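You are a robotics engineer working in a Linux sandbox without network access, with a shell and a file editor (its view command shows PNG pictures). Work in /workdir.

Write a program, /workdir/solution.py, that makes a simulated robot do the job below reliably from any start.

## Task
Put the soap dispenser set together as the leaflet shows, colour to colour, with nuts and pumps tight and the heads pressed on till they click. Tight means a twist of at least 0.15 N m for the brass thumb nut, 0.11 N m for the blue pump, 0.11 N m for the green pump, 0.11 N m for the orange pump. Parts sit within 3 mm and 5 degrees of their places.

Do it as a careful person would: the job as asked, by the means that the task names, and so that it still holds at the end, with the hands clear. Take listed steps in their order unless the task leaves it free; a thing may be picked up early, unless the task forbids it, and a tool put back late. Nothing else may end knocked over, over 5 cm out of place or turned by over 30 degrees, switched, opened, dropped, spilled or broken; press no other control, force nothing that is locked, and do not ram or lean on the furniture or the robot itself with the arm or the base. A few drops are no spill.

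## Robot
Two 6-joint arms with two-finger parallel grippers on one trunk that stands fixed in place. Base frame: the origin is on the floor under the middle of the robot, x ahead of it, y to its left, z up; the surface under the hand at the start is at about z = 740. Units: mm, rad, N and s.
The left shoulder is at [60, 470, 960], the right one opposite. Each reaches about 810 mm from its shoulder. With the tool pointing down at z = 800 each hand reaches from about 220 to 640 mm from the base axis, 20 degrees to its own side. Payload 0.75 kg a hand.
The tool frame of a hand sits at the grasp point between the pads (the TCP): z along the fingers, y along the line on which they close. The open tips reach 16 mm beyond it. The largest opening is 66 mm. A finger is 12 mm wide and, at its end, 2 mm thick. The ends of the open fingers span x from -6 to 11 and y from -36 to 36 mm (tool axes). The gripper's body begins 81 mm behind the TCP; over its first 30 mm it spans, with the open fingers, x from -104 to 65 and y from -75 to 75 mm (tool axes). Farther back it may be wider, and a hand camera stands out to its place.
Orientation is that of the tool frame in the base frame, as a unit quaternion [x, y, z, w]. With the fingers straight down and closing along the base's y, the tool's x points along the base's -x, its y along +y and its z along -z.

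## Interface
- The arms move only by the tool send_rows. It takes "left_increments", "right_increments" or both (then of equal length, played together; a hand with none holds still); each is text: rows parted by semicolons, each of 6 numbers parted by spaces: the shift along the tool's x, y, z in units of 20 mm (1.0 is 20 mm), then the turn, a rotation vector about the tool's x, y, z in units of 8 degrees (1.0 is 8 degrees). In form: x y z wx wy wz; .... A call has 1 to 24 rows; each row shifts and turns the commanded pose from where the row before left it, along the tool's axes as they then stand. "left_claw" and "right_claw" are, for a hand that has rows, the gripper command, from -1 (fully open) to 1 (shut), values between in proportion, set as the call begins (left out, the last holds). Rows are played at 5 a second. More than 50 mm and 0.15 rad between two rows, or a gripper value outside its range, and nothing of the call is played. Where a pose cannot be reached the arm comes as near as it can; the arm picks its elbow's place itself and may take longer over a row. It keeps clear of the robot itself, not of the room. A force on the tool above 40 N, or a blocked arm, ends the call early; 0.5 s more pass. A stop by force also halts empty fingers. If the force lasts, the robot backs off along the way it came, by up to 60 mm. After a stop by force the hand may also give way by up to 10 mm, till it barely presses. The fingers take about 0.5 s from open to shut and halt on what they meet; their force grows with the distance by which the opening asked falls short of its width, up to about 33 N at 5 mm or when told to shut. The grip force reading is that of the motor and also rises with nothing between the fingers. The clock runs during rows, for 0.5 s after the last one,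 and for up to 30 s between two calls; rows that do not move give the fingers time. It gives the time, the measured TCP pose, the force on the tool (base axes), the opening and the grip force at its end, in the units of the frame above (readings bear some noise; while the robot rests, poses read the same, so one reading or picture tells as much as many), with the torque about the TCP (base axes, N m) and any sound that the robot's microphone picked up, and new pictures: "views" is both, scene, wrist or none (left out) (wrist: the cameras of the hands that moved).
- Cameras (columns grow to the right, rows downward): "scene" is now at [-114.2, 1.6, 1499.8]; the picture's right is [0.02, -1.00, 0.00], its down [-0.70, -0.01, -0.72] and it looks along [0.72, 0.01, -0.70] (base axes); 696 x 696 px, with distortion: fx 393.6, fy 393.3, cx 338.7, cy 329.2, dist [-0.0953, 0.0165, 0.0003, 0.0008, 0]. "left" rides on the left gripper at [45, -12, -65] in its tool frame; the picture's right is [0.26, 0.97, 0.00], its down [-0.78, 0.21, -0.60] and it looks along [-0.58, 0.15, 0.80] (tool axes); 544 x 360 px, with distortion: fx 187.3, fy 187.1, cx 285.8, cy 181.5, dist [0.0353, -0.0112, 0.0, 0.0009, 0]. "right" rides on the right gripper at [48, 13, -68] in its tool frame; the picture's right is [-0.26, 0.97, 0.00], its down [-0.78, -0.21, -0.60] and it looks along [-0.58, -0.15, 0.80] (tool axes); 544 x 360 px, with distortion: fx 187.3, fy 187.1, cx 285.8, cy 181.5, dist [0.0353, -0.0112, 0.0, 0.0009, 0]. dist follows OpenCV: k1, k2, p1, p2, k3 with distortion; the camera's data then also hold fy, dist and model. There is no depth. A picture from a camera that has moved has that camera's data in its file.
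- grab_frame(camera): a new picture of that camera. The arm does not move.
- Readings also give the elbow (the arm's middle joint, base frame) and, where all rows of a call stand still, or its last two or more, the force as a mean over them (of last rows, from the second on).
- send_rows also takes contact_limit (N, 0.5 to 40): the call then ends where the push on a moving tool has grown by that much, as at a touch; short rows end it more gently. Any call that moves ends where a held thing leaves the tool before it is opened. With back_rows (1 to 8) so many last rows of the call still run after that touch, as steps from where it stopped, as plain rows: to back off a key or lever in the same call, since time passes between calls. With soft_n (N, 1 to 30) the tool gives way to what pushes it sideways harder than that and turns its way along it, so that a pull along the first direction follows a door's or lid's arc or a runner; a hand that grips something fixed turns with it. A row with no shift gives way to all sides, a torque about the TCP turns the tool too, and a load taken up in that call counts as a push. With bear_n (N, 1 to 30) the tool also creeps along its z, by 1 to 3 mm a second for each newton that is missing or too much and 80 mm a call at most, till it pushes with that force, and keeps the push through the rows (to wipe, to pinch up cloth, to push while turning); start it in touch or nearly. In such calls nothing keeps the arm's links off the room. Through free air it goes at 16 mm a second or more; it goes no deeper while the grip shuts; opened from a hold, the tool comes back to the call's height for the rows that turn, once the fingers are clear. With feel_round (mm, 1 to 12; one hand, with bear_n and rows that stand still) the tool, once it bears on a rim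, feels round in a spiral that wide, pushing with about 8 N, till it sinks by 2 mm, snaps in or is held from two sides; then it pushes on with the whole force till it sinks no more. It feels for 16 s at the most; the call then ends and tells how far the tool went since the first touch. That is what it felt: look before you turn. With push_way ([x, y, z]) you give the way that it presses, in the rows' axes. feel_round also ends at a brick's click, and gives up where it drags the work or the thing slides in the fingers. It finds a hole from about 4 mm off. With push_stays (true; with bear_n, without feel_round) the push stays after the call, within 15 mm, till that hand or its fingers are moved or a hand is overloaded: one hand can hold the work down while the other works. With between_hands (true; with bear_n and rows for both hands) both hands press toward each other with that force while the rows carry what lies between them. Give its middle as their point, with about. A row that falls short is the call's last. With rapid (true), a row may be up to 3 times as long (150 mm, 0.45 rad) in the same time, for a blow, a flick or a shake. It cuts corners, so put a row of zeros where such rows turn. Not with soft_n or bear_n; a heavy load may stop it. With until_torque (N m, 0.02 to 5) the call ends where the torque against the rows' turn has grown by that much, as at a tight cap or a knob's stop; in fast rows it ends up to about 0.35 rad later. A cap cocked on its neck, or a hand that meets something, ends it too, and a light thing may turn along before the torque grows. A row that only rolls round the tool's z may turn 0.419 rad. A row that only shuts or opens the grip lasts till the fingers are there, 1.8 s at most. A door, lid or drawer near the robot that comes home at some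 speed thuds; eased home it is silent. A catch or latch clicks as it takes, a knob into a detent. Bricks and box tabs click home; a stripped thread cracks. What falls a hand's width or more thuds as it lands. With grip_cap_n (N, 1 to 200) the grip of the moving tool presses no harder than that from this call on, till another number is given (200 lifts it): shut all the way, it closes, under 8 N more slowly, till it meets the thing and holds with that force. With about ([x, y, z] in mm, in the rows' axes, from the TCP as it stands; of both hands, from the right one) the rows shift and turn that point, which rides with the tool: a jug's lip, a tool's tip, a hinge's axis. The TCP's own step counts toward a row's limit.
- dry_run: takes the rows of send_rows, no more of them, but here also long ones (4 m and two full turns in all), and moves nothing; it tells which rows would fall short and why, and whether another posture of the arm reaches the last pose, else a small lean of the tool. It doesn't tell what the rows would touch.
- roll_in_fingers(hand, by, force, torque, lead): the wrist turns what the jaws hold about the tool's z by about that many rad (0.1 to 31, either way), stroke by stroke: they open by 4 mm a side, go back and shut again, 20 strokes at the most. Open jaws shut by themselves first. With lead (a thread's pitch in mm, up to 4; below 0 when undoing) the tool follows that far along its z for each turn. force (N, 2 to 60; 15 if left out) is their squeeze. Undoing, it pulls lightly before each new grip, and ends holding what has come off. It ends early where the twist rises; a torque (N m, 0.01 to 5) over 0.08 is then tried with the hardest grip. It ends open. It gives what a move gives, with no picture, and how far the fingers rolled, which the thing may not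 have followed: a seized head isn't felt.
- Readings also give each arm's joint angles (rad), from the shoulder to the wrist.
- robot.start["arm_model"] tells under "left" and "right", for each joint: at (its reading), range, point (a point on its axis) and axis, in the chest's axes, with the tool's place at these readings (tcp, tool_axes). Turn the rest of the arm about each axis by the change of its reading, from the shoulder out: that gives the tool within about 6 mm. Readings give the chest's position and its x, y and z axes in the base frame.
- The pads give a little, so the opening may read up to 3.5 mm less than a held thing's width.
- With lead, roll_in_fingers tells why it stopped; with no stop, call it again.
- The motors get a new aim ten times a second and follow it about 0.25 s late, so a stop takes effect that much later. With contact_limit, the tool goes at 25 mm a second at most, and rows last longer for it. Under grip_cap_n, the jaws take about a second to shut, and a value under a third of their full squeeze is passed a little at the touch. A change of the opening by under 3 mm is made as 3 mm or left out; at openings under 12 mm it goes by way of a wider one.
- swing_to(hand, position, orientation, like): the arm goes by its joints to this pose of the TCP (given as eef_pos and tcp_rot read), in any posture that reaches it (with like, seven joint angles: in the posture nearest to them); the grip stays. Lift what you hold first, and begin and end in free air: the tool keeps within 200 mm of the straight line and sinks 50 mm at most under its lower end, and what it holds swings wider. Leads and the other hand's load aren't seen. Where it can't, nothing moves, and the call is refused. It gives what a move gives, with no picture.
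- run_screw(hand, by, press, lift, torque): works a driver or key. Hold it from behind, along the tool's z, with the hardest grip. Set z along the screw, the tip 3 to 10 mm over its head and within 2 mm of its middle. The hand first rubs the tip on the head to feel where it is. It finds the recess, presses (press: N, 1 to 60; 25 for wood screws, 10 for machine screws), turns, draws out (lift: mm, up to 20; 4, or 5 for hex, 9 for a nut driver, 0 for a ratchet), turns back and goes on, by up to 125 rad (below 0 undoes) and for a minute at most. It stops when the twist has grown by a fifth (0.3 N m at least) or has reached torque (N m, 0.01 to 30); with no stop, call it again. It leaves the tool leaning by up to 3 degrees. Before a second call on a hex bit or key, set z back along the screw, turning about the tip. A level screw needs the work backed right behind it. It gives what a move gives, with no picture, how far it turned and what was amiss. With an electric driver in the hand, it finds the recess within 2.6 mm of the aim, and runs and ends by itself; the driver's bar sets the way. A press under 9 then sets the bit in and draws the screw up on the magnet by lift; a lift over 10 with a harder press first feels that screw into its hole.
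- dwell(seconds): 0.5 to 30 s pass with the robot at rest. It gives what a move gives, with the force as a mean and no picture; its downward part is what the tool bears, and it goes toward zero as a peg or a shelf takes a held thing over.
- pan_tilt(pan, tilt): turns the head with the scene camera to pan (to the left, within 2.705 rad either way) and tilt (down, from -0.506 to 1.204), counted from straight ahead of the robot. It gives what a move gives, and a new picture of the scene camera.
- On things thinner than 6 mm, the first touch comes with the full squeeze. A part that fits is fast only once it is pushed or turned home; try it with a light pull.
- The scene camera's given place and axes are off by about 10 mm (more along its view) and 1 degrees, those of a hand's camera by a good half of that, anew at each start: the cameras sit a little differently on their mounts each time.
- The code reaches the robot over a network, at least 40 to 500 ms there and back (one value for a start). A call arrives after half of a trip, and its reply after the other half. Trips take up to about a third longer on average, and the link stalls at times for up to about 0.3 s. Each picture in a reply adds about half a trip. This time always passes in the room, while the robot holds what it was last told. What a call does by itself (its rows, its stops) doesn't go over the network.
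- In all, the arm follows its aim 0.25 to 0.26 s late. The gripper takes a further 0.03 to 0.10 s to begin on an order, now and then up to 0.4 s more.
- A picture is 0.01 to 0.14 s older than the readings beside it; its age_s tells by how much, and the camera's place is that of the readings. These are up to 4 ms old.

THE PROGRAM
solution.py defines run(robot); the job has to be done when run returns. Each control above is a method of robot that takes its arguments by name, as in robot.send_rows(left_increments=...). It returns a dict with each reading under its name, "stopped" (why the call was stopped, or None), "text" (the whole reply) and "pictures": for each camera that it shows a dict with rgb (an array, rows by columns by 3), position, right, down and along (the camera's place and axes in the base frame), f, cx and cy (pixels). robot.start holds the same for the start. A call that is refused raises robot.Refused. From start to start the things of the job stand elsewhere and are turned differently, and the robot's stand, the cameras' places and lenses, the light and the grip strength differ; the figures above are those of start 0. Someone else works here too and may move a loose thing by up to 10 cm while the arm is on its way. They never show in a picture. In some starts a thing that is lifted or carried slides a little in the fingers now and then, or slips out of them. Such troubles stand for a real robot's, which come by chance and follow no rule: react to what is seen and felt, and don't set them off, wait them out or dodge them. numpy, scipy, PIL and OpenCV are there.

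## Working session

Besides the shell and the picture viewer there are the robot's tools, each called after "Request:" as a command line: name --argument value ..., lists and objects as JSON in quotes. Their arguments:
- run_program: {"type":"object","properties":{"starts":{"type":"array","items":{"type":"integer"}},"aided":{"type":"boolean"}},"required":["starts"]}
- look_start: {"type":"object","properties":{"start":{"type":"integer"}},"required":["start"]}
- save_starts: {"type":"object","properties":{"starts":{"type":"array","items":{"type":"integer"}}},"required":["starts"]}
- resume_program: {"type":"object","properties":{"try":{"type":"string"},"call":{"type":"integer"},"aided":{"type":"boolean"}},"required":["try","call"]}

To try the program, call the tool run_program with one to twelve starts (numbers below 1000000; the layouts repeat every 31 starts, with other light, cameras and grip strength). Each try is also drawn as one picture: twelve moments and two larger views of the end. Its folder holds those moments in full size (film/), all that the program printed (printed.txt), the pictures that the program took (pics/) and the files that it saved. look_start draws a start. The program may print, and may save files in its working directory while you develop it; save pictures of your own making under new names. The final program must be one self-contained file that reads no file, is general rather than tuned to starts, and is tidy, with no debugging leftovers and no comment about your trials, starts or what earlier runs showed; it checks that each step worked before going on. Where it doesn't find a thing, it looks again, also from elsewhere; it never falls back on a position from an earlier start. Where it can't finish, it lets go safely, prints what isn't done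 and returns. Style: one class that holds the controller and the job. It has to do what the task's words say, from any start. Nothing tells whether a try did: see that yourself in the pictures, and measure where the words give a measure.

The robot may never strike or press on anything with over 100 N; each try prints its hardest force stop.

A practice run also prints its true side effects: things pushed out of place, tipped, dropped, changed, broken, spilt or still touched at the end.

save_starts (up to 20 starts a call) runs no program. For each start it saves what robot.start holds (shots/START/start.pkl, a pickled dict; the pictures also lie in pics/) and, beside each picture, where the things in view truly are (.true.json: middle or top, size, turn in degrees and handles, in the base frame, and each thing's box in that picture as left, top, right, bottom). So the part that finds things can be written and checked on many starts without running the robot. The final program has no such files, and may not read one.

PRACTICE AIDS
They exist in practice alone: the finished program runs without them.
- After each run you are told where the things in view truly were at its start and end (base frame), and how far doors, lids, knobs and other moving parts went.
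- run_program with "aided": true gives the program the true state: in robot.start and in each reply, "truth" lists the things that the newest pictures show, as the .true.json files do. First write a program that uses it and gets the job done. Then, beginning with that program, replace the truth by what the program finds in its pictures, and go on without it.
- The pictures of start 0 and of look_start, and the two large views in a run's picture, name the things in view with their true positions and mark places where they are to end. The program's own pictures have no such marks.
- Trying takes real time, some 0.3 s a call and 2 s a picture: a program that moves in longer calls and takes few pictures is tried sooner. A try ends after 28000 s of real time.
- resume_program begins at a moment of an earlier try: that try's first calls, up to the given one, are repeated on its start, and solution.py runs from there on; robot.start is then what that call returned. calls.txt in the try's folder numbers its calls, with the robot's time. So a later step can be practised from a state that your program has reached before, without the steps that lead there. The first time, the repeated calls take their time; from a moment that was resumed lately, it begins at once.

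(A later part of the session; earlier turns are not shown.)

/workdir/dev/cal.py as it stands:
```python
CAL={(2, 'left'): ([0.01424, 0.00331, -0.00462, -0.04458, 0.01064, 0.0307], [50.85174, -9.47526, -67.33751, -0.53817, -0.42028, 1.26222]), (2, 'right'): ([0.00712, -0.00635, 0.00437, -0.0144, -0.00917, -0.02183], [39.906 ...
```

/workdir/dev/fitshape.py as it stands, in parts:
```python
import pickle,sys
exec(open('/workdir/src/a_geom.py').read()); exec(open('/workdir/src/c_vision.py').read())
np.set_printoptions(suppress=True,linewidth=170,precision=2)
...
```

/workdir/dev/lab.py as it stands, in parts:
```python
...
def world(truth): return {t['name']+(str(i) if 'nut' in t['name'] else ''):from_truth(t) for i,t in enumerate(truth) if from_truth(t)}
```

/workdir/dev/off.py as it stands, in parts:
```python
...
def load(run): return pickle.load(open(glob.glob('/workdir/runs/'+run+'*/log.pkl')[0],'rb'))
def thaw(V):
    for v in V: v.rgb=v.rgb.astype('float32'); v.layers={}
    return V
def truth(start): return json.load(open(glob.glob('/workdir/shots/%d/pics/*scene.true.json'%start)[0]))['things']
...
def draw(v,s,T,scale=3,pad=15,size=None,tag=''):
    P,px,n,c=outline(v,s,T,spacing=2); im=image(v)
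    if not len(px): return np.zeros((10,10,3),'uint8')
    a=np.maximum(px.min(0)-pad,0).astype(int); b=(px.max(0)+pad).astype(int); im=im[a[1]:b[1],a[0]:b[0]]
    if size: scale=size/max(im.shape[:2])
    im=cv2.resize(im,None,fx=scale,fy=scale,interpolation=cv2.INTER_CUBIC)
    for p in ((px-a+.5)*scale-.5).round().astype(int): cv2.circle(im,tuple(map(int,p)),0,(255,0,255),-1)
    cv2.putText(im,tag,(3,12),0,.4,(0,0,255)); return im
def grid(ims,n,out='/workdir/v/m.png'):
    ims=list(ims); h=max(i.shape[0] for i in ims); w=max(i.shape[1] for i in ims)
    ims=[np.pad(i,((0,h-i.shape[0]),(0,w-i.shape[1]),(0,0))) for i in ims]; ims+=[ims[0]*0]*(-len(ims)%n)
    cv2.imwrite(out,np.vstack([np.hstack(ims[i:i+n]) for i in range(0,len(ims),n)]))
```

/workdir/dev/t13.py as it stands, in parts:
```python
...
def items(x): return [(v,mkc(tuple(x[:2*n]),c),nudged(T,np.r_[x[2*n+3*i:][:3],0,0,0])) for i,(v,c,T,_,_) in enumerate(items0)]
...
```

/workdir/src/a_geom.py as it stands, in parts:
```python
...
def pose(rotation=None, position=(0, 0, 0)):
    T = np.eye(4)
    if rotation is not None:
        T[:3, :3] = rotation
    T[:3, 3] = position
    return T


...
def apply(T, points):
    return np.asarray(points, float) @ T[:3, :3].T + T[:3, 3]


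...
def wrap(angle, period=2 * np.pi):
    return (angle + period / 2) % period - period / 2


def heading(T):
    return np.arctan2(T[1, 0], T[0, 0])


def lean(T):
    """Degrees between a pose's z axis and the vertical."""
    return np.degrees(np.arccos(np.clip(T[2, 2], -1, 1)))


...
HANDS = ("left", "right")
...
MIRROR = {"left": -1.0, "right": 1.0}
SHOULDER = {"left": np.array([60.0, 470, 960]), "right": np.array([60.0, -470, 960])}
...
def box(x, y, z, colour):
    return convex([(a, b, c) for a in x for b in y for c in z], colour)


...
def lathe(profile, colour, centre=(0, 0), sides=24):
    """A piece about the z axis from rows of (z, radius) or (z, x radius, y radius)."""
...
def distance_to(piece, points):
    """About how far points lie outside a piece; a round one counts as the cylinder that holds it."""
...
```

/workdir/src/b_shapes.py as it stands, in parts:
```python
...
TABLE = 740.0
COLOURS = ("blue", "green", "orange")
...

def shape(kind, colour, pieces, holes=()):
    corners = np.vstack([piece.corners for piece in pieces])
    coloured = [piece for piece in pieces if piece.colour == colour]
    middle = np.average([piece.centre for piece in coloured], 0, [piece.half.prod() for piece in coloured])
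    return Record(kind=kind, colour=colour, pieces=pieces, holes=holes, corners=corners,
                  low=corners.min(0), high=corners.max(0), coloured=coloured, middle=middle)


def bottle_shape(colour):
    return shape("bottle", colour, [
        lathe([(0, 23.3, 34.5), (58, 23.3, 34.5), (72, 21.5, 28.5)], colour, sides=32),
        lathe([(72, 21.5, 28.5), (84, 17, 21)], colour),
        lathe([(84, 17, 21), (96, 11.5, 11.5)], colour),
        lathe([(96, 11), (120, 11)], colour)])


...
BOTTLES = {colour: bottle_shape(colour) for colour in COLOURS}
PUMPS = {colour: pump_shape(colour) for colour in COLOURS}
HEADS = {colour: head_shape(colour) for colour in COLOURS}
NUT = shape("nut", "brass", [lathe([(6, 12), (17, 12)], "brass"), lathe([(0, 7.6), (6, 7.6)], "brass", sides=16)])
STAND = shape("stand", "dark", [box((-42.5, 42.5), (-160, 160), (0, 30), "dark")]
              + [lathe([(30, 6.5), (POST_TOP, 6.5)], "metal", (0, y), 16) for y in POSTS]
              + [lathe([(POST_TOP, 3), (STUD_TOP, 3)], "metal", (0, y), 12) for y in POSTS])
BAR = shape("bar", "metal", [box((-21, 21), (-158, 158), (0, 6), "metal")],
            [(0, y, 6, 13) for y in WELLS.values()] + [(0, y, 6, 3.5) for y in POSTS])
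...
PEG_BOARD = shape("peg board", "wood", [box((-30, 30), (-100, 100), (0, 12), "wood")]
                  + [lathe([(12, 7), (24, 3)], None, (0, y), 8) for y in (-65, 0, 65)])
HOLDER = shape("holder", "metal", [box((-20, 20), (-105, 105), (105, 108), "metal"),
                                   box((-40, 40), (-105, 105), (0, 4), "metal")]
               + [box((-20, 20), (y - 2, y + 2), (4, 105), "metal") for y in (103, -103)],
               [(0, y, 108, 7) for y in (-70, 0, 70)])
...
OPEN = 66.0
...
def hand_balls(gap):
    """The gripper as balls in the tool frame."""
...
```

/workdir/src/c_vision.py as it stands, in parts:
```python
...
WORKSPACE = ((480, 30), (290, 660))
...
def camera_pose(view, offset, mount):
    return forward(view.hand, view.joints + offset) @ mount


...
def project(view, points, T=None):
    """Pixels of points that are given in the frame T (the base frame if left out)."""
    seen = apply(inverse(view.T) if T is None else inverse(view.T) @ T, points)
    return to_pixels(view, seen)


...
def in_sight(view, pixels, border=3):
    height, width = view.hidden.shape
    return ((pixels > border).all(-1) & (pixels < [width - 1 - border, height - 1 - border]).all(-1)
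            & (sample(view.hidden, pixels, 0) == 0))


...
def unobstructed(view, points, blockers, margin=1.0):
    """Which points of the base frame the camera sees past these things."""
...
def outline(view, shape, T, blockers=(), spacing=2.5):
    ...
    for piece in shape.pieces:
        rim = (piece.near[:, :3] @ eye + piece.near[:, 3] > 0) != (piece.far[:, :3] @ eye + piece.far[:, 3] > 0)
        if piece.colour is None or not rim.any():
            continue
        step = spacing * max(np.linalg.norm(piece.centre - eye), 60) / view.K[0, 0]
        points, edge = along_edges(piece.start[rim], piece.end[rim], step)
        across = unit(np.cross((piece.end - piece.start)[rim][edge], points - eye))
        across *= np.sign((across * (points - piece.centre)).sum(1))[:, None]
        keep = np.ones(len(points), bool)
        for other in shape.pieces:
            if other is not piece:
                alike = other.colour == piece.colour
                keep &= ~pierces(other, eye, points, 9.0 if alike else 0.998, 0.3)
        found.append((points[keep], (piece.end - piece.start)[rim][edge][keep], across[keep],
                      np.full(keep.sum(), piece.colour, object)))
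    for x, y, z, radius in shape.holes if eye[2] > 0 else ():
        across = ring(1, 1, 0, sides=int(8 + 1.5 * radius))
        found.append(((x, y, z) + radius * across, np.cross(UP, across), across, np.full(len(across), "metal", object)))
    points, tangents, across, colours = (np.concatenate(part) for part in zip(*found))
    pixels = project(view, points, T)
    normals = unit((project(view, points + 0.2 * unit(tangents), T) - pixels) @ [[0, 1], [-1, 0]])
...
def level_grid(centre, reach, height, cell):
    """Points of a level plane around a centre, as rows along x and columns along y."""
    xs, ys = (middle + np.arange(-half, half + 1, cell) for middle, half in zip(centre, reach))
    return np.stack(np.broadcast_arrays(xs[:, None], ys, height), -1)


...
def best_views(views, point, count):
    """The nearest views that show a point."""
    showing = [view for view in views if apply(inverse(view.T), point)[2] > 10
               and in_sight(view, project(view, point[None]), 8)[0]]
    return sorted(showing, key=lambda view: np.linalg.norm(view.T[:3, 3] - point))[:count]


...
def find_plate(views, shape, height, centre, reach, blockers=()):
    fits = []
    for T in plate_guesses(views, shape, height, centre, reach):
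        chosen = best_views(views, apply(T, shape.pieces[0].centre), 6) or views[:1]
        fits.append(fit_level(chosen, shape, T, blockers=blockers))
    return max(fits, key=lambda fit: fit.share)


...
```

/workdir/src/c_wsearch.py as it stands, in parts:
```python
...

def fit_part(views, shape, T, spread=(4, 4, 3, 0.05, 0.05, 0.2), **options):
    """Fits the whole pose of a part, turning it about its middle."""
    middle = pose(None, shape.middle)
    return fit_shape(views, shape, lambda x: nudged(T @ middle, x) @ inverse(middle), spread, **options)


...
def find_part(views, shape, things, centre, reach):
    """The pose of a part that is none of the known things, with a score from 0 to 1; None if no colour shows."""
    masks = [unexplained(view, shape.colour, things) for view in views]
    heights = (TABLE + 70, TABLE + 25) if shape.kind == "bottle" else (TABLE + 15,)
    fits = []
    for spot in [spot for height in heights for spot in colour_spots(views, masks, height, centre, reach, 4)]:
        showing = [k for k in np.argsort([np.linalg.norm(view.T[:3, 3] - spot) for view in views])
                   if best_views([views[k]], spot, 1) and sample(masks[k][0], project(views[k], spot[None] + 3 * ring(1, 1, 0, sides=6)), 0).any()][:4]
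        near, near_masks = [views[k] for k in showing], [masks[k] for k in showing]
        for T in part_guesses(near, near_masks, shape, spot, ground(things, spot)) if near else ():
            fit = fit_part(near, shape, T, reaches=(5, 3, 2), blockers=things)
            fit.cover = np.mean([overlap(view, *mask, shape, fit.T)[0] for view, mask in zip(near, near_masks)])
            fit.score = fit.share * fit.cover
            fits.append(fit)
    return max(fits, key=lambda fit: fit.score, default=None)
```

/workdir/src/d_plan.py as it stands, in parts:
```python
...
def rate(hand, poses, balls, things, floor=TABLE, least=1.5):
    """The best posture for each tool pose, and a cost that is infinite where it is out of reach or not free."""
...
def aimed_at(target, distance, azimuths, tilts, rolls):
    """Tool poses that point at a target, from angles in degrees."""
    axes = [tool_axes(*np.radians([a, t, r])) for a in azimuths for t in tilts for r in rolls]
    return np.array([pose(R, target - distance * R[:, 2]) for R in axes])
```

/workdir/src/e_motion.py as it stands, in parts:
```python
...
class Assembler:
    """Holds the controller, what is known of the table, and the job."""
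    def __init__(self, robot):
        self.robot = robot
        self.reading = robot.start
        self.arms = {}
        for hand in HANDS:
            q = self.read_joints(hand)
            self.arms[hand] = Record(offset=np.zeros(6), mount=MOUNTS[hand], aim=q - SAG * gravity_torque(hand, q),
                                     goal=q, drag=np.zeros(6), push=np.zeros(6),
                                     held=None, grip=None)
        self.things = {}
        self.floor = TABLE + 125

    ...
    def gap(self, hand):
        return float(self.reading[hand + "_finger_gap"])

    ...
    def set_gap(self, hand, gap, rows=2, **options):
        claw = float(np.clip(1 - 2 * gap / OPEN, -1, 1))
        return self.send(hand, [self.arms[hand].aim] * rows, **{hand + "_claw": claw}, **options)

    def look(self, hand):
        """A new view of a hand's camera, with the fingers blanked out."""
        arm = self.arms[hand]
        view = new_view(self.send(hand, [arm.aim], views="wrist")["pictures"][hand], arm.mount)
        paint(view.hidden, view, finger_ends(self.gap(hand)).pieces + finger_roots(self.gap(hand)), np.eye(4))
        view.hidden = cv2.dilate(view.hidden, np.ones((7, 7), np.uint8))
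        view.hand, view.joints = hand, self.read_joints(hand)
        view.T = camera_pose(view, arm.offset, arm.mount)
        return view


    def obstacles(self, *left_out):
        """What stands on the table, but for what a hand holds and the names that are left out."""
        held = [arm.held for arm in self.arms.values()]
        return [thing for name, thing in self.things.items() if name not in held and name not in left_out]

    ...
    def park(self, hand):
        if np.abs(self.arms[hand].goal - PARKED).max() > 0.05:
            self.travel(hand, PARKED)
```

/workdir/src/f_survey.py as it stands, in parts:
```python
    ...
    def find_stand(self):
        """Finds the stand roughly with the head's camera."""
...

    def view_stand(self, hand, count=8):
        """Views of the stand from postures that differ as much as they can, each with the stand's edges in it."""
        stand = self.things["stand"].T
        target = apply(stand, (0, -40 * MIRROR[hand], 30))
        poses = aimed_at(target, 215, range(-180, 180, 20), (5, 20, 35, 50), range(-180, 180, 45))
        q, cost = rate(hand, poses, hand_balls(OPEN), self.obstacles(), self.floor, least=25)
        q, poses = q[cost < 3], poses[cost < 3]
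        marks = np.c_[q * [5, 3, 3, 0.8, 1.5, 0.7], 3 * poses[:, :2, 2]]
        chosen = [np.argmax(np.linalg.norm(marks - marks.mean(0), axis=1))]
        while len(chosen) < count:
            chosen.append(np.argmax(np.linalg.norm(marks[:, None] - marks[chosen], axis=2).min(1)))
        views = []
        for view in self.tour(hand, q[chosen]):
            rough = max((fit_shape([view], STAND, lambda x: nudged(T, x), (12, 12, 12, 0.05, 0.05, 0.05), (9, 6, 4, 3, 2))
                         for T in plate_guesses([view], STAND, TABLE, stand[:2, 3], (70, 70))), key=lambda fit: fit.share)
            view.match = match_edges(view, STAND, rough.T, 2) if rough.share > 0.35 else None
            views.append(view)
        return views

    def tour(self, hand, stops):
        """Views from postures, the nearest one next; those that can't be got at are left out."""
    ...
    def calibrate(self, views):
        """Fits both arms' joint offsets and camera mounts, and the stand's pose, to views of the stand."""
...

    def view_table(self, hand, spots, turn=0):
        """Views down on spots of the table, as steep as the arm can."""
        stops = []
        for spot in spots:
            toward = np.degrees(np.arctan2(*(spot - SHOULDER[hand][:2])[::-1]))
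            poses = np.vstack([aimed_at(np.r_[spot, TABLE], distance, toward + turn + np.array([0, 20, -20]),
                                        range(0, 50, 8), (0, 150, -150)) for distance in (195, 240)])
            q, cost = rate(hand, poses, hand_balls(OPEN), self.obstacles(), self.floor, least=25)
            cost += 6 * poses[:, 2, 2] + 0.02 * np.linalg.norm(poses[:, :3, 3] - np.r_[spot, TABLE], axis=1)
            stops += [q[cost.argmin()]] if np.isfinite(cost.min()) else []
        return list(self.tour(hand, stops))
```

View /workdir/v/m.png

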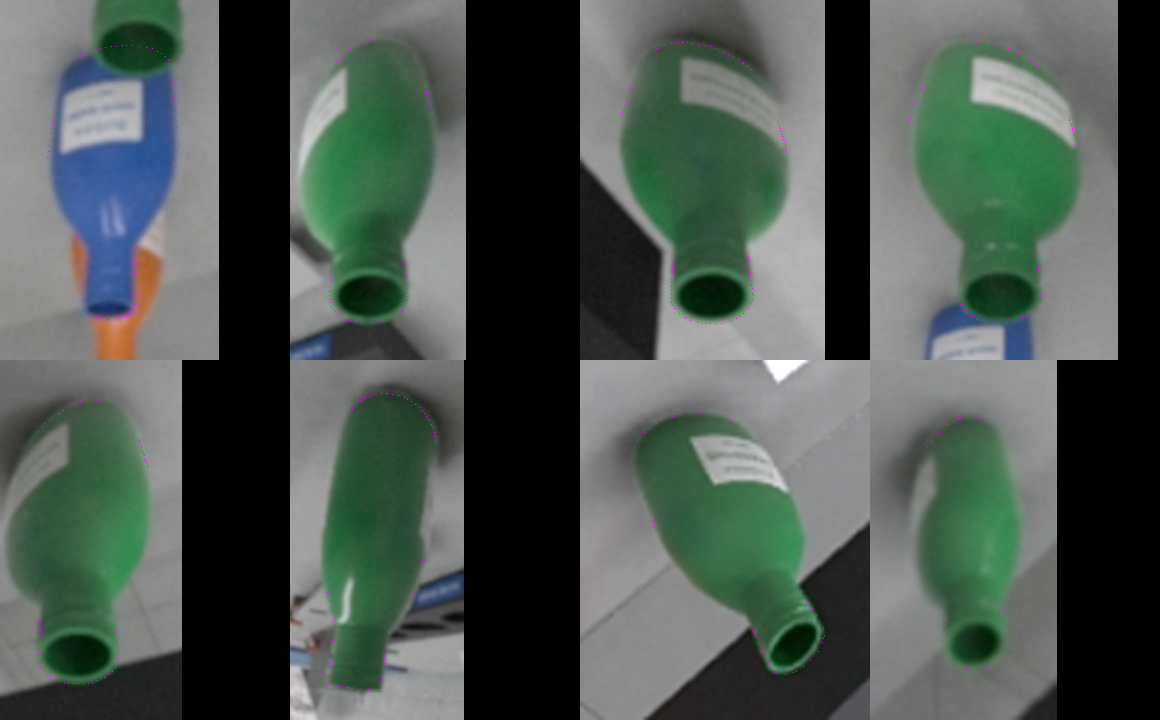

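```bash
cd /workdir && python3 - <<'EOF'
s=open('src/b_shapes.py').read()
s=s.replace('''        lathe([(0, 23.3, 34.5), (58, 23.3, 34.5), (72, 21.5, 28.5)], colour, sides=32),
        lathe([(72, 21.5, 28.5), (84, 17, 21)], colour),
        lathe([(84, 17, 21), (96, 11.5, 11.5)], colour),
        lathe([(96, 11), (120, 11)], colour)])''','''        lathe([(0, 23, 33.7), (5, 23.3, 34.6), (56, 23.3, 34.6), (64, 22.6, 32), (72, 21.2, 28.4)], colour, sides=32),
        lathe([(72, 21.2, 28.4), (79, 19.1, 24.3), (86, 16.4, 19.3)], colour, sides=32),
        lathe([(86, 16.4, 19.3), (96, 11.2, 11.2)], colour, sides=32),
        lathe([(96, 11), (120, 11)], colour)], blank=box((-25, 25), (-22, 22), (12, 52), None))''')
s=s.replace("def shape(kind, colour, pieces, holes=()):","def shape(kind, colour, pieces, holes=(), blank=None):")
s=s.replace("holes=holes, corners","holes=holes, blank=blank, corners")
open('src/b_shapes.py','w').write(s)
s=open('src/c_vision.py').read()
s=s.replace('''        keep = np.ones(len(points), bool)
        for other''','''        keep = distance_to(shape.blank, points) > 0 if shape.blank else np.ones(len(points), bool)
        for other''')
s=s.replace("9.0 if alike else 0.998, 0.3)","*((9.0, -0.05) if alike else (0.998, 0.3)))")
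open('src/c_vision.py','w').write(s)
s=open('src/c_wsearch.py').read()
s=s.replace('''def fit_part(views, shape, T, spread=(4, 4, 3, 0.05, 0.05, 0.2), **options):
    """Fits the whole pose of a part, turning it about its middle."""
    middle = pose(None, shape.middle)
''','''def fit_part(views, shape, T, spread=None, **options):
    """Fits the whole pose of a part, turning it about its middle; without a spread it rests on something."""
    spread = spread or ((4, 4, 3, 0.06, 0.06, 0.2) if shape.kind == "pump" else (4, 4, 0.8, 0.008, 0.008, 0.2))
    middle = pose(None, shape.middle)
''')
s=s.replace("fit.score = fit.share * fit.cover","fit.score = fit.share * fit.cover * (1.0 if lean(fit.T) < 10 or shape.kind == \"pump\" else 0.85)")
open('src/c_wsearch.py','w').write(s)

s=open('src/f_survey.py').read()
s=s[:s.index('    def view_table')]+'''    def view_table(self, hand, cells, count, distances=(190, 230)):
        """Views that between them show points on the table from near by, from above and more than once."""
        sight = self.arms[hand].sight
        poses = []
        for spot in cells[np.linspace(0, len(cells) - 1, min(len(cells), 14)).astype(int)]:
            toward = np.degrees(np.arctan2(*(spot - SHOULDER[hand])[1::-1]))
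            poses += [aimed_at(spot, distance, toward + np.array([0, 30, -30]), range(0, 61, 15),
                               (0, 60, -60, 120, -120, 160, -160)) for distance in distances]
        poses = np.vstack(poses)
        q, cost = rate(hand, poses, hand_balls(OPEN), self.obstacles(), self.floor, least=25)
        able = np.argsort(cost)[:min(np.isfinite(cost).sum(), 700)]
        quality = np.zeros((len(able), len(cells)))
        tall = [thing for thing in self.obstacles() if thing.shape.high[2] > 100]
        for row, T in zip(quality, poses[able]):
            sight.T = T @ self.arms[hand].mount
            rays = sight.T[:3, 3] - cells
            distance = np.linalg.norm(rays, axis=1)
            shown = in_sight(sight, project(sight, cells), 20) & (rays @ sight.T[:3, 2] < 0)
            shown[shown] = unobstructed(sight, cells[shown], tall, 8)
            row[:] = shown * np.clip(2 - distance / 280, 0, 1) * np.minimum(1.2 * rays[:, 2] / distance, 1)
        need, stops = np.ones(len(cells)), []
        for _ in range(min(count, len(able))):
            best = np.argmax(quality @ need / (1 + 0.04 * cost[able]))
            stops.append(q[able[best]])
            need *= 1 - 0.65 * quality[best]
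            quality[np.linalg.norm(poses[able, :3, 3] - poses[able[best], :3, 3], axis=1) < 30] *= 0.5
        return list(self.tour(hand, stops))

    def survey(self):
        """Calibrates the arms and finds all things on the table."""
        for hand in HANDS:
            self.set_gap(hand, OPEN)
            self.park(hand)
        self.find_stand()
        views = []
        for hand in HANDS:
            views += self.view_stand(hand)
            self.park(hand)
        print("share", self.calibrate(views))
        cells = level_grid(*WORKSPACE, TABLE + 12, 40).reshape(-1, 3)
        for hand in HANDS:
            views += self.view_table(hand, cells[MIRROR[hand] * cells[:, 1] < 30], 11)
            self.park(hand)
        return views
'''
s=s.replace("def view_stand(self, hand, count=8)","def view_stand(self, hand, count=10)")
open('src/f_survey.py','w').write(s)
s=open('src/e_motion.py').read()
s=s.replace('''        view.T = camera_pose(view, arm.offset, arm.mount)
''','''        view.T = camera_pose(view, arm.offset, arm.mount)
        if self.gap(hand) > OPEN - 3:
            arm.sight = Record(K=view.K, lens=view.lens, hidden=view.hidden)
''').replace("held=None, grip=None)","held=None, grip=None, sight=None)")
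open('src/e_motion.py','w').write(s)
EOF
cat > dev/e23.py <<'EOF'
def run(robot):
    x=Assembler(robot); V=[]; t0=time.time()
    try:
        V=x.survey(); print(x.things['stand'].T[:3,3],np.degrees(heading(x.things['stand'].T)),x.things['leaflet'].T[:3,3],time.time()-t0)
    finally:
        for v in V: v.layers={}; v.rgb=v.rgb.clip(0,255).round().astype('uint8'); v.match=None
        pickle.dump((V,{k:t.T for k,t in x.things.items()},x.arms),open('log.pkl','wb'))
EOF
./mk.sh dev/e23.py; python3 dev/t12.py
```

```text
neck bar [ 2.45  1.78 -0.22] 0.2 0.78 1.0
peg board [1.74 0.58 0.33] -0.3 0.64 0.8
pump holder [2.44 0.66 0.34] 0.0 0.55 1.5
blue dispenser bottle [0.81 1.92 0.13] 1 -9.4 share 0.72 cover 0.67 2.1
green dispenser bottle [5.77 0.35 0.06] 0 174.4 share 0.40 cover 0.67 2.1
orange dispenser bottle [-1.11 18.38 -0.69] 0 175.7 share 0.40 cover 0.64 2.2
nut1 [-1.65  3.59  1.43] 180 28.0 share 0.69 cover 0.78 0.5
nut2 [-1.03  0.74  3.42] 90 83.3 share 0.49 cover 0.80 0.3
blue pump [-2.12  3.36 -2.03] 86 -155.8 share 0.43 cover 0.65 0.6
green pump [0.61 0.25 2.44] 79 -98.8 share 0.39 cover 0.75 0.9
orange pump [ 2.44  0.53 -1.99] 88 152.1 share 0.88 cover 0.69 0.9
blue pump head [3.81 0.81 1.63] 0 0.3 share 0.59 cover 0.59 0.7
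green pump head [ 2.4  -0.18  0.49] 0 -0.6 share 0.51 cover 0.80 0.7
orange pump head [1.17 2.2  0.25] 0 -3.4 share 0.70 cover 0.84 0.8
neck bar [ 3.9   1.42 -0.24] 0.1 0.81 0.8
peg board [ 5.24  2.15 -1.  ] 0.1 0.67 0.8
pump holder [ 4.96  0.61 -0.54] 0.1 0.55 1.3
blue dispenser bottle [ 3.99  1.99 -0.13] 1 -164.8 share 0.69 cover 0.52 1.9
green dispenser bottle [3.39 1.34 0.44] 0 0.6 share 0.52 cover 0.70 2.2
orange dispenser bottle [2.83 0.3  0.92] 1 -177.1 share 0.78 cover 0.64 2.2
nut1 [4.25 2.65 3.53] 90 161.8 share 0.76 cover 0.69 0.5
nut2 [6.06 1.58 3.87] 90 137.6 share 0.64 cover 0.77 0.3
blue pump [ 3.56  0.29 -1.84] 89 135.5 share 0.85 cover 0.49 0.6
green pump [ 4.42  0.37 -0.  ] 88 -178.2 share 0.66 cover 0.76 0.8
orange pump [ 5.09  0.98 -3.4 ] 87 -173.2 share 0.85 cover 0.50 0.8
blue pump head [5.38 1.39 0.68] 0 0.9 share 0.78 cover 0.75 0.4
green pump head [9.98 1.69 0.6 ] 180 -1.8 share 0.52 cover 0.69 0.7
orange pump head [4.77 1.08 0.17] 0 0.1 share 0.86 cover 0.61 0.8
```

Request:
run_program --starts '[2,0]' --aided true

```text
start 2: the program ran to its end; ended at 213 s after 116 calls; force stops 0; side effects: none; picture: runs/033_start2/film.png
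truly, at the start (base frame, mm): neck bar middle [313.0, 50.0, 759.0], turned -90.0 degrees; blue dispenser bottle middle [396.0, 351.0, 800.0], turned 3.0 degrees; green dispenser bottle middle [271.0, 261.0, 800.0], turned -144.0 degrees; orange dispenser bottle middle [270.0, 388.0, 800.0], turned 152.0 degrees; brass thumb nut middle [453.0, 451.0, 748.0], turned -121.0 degrees; brass thumb nut middle [612.0, 96.0, 748.0], turned 17.0 degrees; blue pump middle [545.0, -73.0, 754.0], turned -104.0 degrees; blue pump head middle [264.0, -304.0, 751.0], turned -155.0 degrees; green pump middle [229.0, -151.0, 746.0], turned 72.0 degrees; green pump head middle [408.0, -236.0, 751.0], turned 3.0 degrees; orange pump middle [378.0, -113.0, 755.0], turned -130.0 degrees; orange pump head middle [386.0, 111.0, 751.0], turned -102.0 degrees; pump holder middle [488.0, -270.0, 794.0], turned -90.0 degrees; peg board middle [348.0, -260.0, 752.0], turned -90.0 degrees; dispenser stand middle [468.0, 50.0, 803.0], turned -90.0 degrees; bar rest middle [313.0, 50.0, 748.0], turned -90.0 degrees
truly, at the end (base frame, mm): neck bar middle [313.0, 50.0, 759.0], turned -90.0 degrees; blue dispenser bottle middle [396.0, 351.0, 800.0], turned 3.0 degrees; green dispenser bottle middle [271.0, 261.0, 800.0], turned -144.0 degrees; orange dispenser bottle middle [270.0, 388.0, 800.0], turned 152.0 degrees; brass thumb nut middle [453.0, 451.0, 748.0], turned -121.0 degrees; brass thumb nut middle [612.0, 96.0, 748.0], turned 17.0 degrees; blue pump middle [545.0, -73.0, 754.0], turned -104.0 degrees; blue pump head middle [264.0, -304.0, 751.0], turned -155.0 degrees; green pump middle [229.0, -151.0, 746.0], turned 72.0 degrees; green pump head middle [408.0, -236.0, 751.0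], turned 3.0 degrees; orange pump middle [378.0, -113.0, 755.0], turned -130.0 degrees; orange pump head middle [386.0, 111.0, 751.0], turned -102.0 degrees
share 0.7088945393540365
[466.9  51.4 740.2] 0.1014357590185434 [686.   46.  740.5] 138.4356873035431

start 0: the program ran to its end; ended at 213 s after 121 calls; force stops 0; side effects: none; picture: runs/033_start0/film.png
truly, at the start (base frame, mm): neck bar middle [389.0, 44.0, 759.0], turned -93.0 degrees; blue dispenser bottle middle [539.0, 517.0, 800.0], turned 118.0 degrees; green dispenser bottle middle [376.0, 280.0, 800.0], turned -103.0 degrees; orange dispenser bottle middle [583.0, 302.0, 800.0], turned 9.0 degrees; brass thumb nut middle [737.0, 486.0, 748.0], turned -136.0 degrees; brass thumb nut middle [388.0, 457.0, 748.0], turned 48.0 degrees; blue pump middle [567.0, -433.0, 754.0], turned -52.0 degrees; blue pump head middle [356.0, -324.0, 751.0], turned -108.0 degrees; green pump middle [696.0, -386.0, 754.0], turned 108.0 degrees; green pump head middle [579.0, -231.0, 751.0], turned -28.0 degrees; orange pump middle [716.0, -273.0, 754.0], turned 82.0 degrees; orange pump head middle [485.0, 55.0, 751.0], turned 49.0 degrees; bar rest middle [389.0, 44.0, 748.0], turned -93.0 degrees; dispenser stand middle [568.0, 50.0, 803.0], turned -90.0 degrees; peg board middle [521.0, -258.0, 752.0], turned -102.0 degrees
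truly, at the end (base frame, mm): neck bar middle [389.0, 44.0, 759.0], turned -93.0 degrees; blue dispenser bottle middle [539.0, 517.0, 800.0], turned 118.0 degrees; green dispenser bottle middle [376.0, 280.0, 800.0], turned -103.0 degrees; orange dispenser bottle middle [583.0, 302.0, 800.0], turned 9.0 degrees; brass thumb nut middle [737.0, 486.0, 748.0], turned -136.0 degrees; brass thumb nut middle [388.0, 457.0, 748.0], turned 48.0 degrees; blue pump middle [567.0, -433.0, 754.0], turned -52.0 degrees; blue pump head middle [356.0, -324.0, 751.0], turned -108.0 degrees; green pump middle [696.0, -386.0, 754.0], turned 108.0 degrees; green pump head middle [579.0, -231.0, 751.0], turned -28.0 degrees; orange pump middle [716.0, -273.0, 754.0], turned 82.0 degrees; orange pump head middle [485.0, 55.0, 751.0], turned 49.0 degrees
share 0.7418307490081283
[566.6  48.9 739.8] -0.1491542330874714 [767.1  39.3 739.6] 138.08618092536926
```

```bash
cd /workdir && cat > dev/t12.py <<'EOF'
exec(open('/workdir/dev/off.py').read())
ims=[]
for run in sys.argv[1:]:
    st=int(run.split('start')[1])%31
    V,Th,arms=load(run); thaw(V); W=world(truth(st)); print(run,len(V))
    things={'stand':Record(shape=STAND,T=Th['stand'])}
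    for n,s,z in (('neck bar',BAR,756),('peg board',PEG_BOARD,740),('pump holder',HOLDER,740)):
        t0=time.time(); f=find_plate(V,s,z,*WORKSPACE,blockers=list(things.values())); things[n]=Record(shape=s,T=f.T)
        w=W.get(n,things[n]); print(n,f.T[:3,3]-w.T[:3,3],round(np.degrees(wrap(heading(f.T)-heading(w.T),np.pi)),1),round(f.share,2),round(time.time()-t0,1))
    for n,s in [(c+' dispenser bottle',BOTTLES[c]) for c in COLOURS]+[('nut1',NUT),('nut2',NUT)]+[(c+' pump',PUMPS[c]) for c in COLOURS]+[(c+' pump head',HEADS[c]) for c in COLOURS]:
        t0=time.time(); f=find_part(V,s,list(things.values()),*WORKSPACE)
        if f is None: print(n,None); continue
        things[n]=Record(shape=s,T=f.T); c=(s.low+s.high)/2
        w=min((w for w in W.values() if w.shape is s),key=lambda w:np.linalg.norm(w.T[:3,3]-f.T[:3,3]),default=things[n])
        print(n,apply(f.T,c)-apply(w.T,c),round(lean(f.T)),round(np.degrees(wrap(heading(f.T)-heading(w.T),np.pi if s.kind=='bottle' else 2*np.pi)),1),'share %.2f cover %.2f'%(f.share,f.cover),round(time.time()-t0,1))
        ims.append(draw(best_views(V,apply(f.T,s.middle),1)[0],s,f.T,size=240,tag=n))
grid(ims,6)
EOF
python3 dev/t12.py 033_start2 033_start0
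```

```text
033_start2 41
neck bar [-0.73  1.33  0.01] 0.2 0.93 0.9
peg board [-0.11  1.21 -0.51] 0.0 0.82 0.8
pump holder [0.17 1.72 0.16] 0.2 0.7 1.5
blue dispenser bottle [-0.89  1.27  0.56] 0 2.3 share 0.73 cover 0.70 2.2
green dispenser bottle [-1.39  1.64  0.56] 1 1.2 share 0.65 cover 0.76 2.1
orange dispenser bottle [-0.5   0.96  1.92] 0 1.3 share 0.90 cover 0.69 2.2
nut1 [-2.52  1.83  3.34] 90 -165.7 share 0.78 cover 0.80 0.5
nut2 [-0.39  3.88  2.32] 90 146.4 share 0.70 cover 0.79 0.4
blue pump [-0.7   2.44 -0.12] 89 174.9 share 0.88 cover 0.65 0.6
green pump [-0.25  4.16  3.51] 79 -97.7 share 0.44 cover 0.70 0.9
orange pump [-0.63  1.16 -0.81] 90 -170.3 share 0.85 cover 0.71 0.9
blue pump head [-0.18  1.24  1.08] 0 1.5 share 0.60 cover 0.68 0.5
green pump head [ 0.72  3.78 -2.29] 29 6.9 share 0.68 cover 0.75 0.8
orange pump head [-1.51  1.89  0.49] 0 0.1 share 0.85 cover 0.75 0.8
033_start0 41
neck bar [-1.31 -1.24 -0.4 ] -0.2 0.91 0.9
peg board [-0.96 -0.02 -0.93] 0.2 0.86 0.8
pump holder [0. 0. 0.] 0.0 0.7 1.6
blue dispenser bottle [-2.33 -1.48  0.42] 1 -0.1 share 0.75 cover 0.75 2.2
green dispenser bottle [-1.99 -0.34 -0.24] 0 4.3 share 0.54 cover 0.73 2.2
orange dispenser bottle [-2.12 -0.76  0.78] 0 -0.2 share 0.86 cover 0.76 2.4
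nut1 [-3.53 -2.74  3.82] 90 -73.4 share 0.73 cover 0.75 0.6
nut2 [-4.12 -0.12  3.58] 90 15.6 share 0.69 cover 0.75 0.4
blue pump [-1.1  -1.03  0.39] 89 -128.3 share 0.86 cover 0.72 0.9
green pump [-3.13 -0.29  0.77] 90 124.7 share 0.77 cover 0.40 0.9
orange pump [-3.87 -1.15  1.44] 90 46.0 share 0.70 cover 0.50 0.6
blue pump head [-1.61 -0.01  1.86] 0 -1.2 share 0.59 cover 0.78 0.7
green pump head [-1.88 -0.35  0.34] 0 -0.5 share 0.81 cover 0.82 0.8
orange pump head [-1.63 -0.55  0.  ] 0 1.3 share 0.94 cover 0.84 0.5
```

View /workdir/v/m.png

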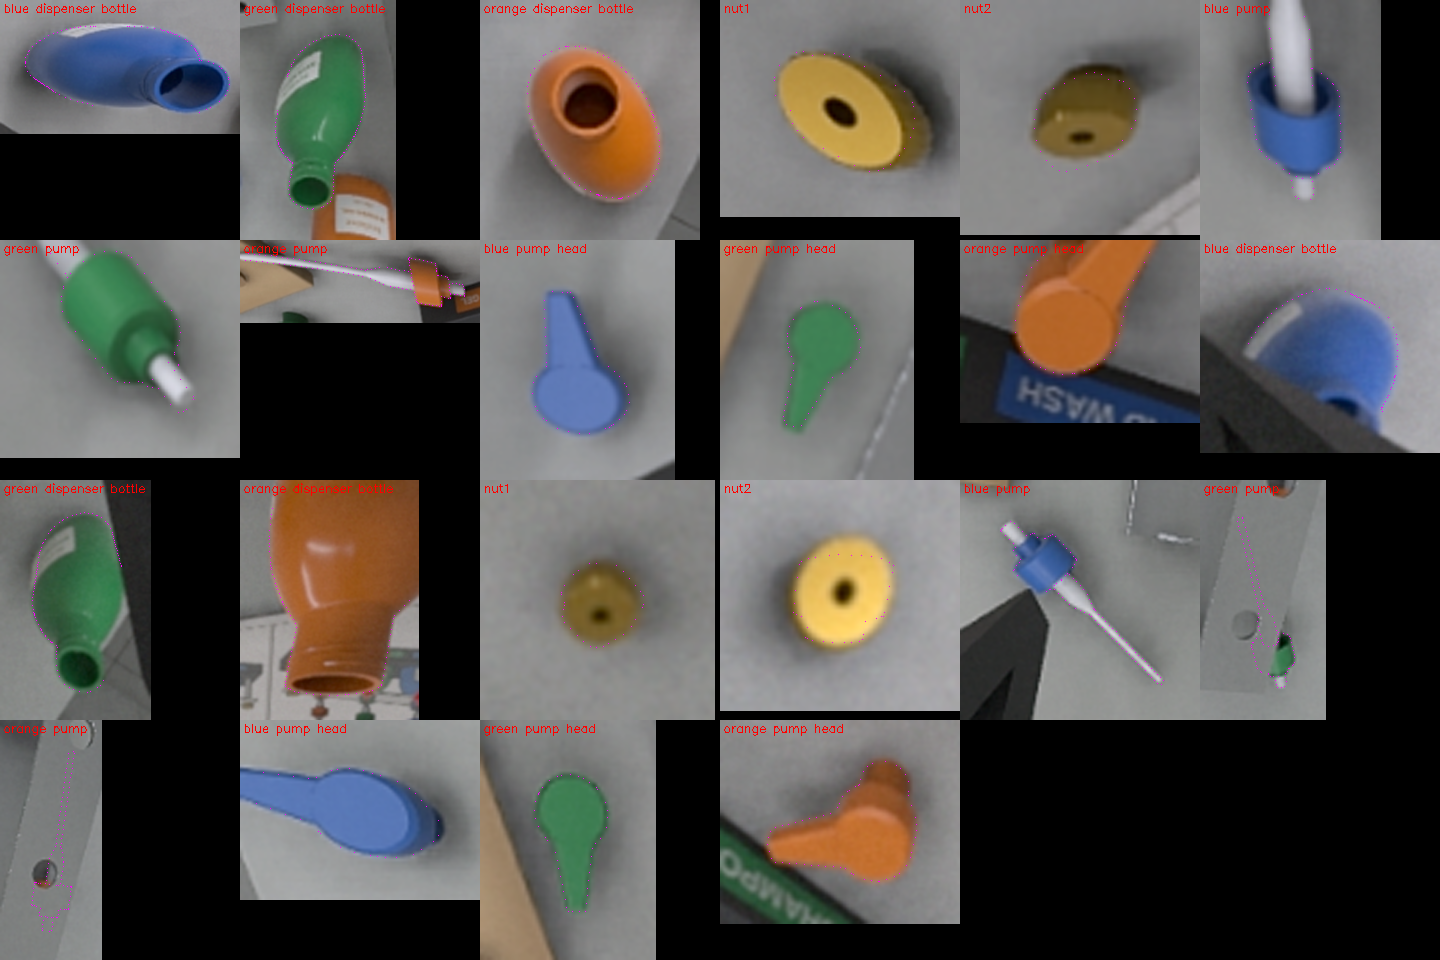

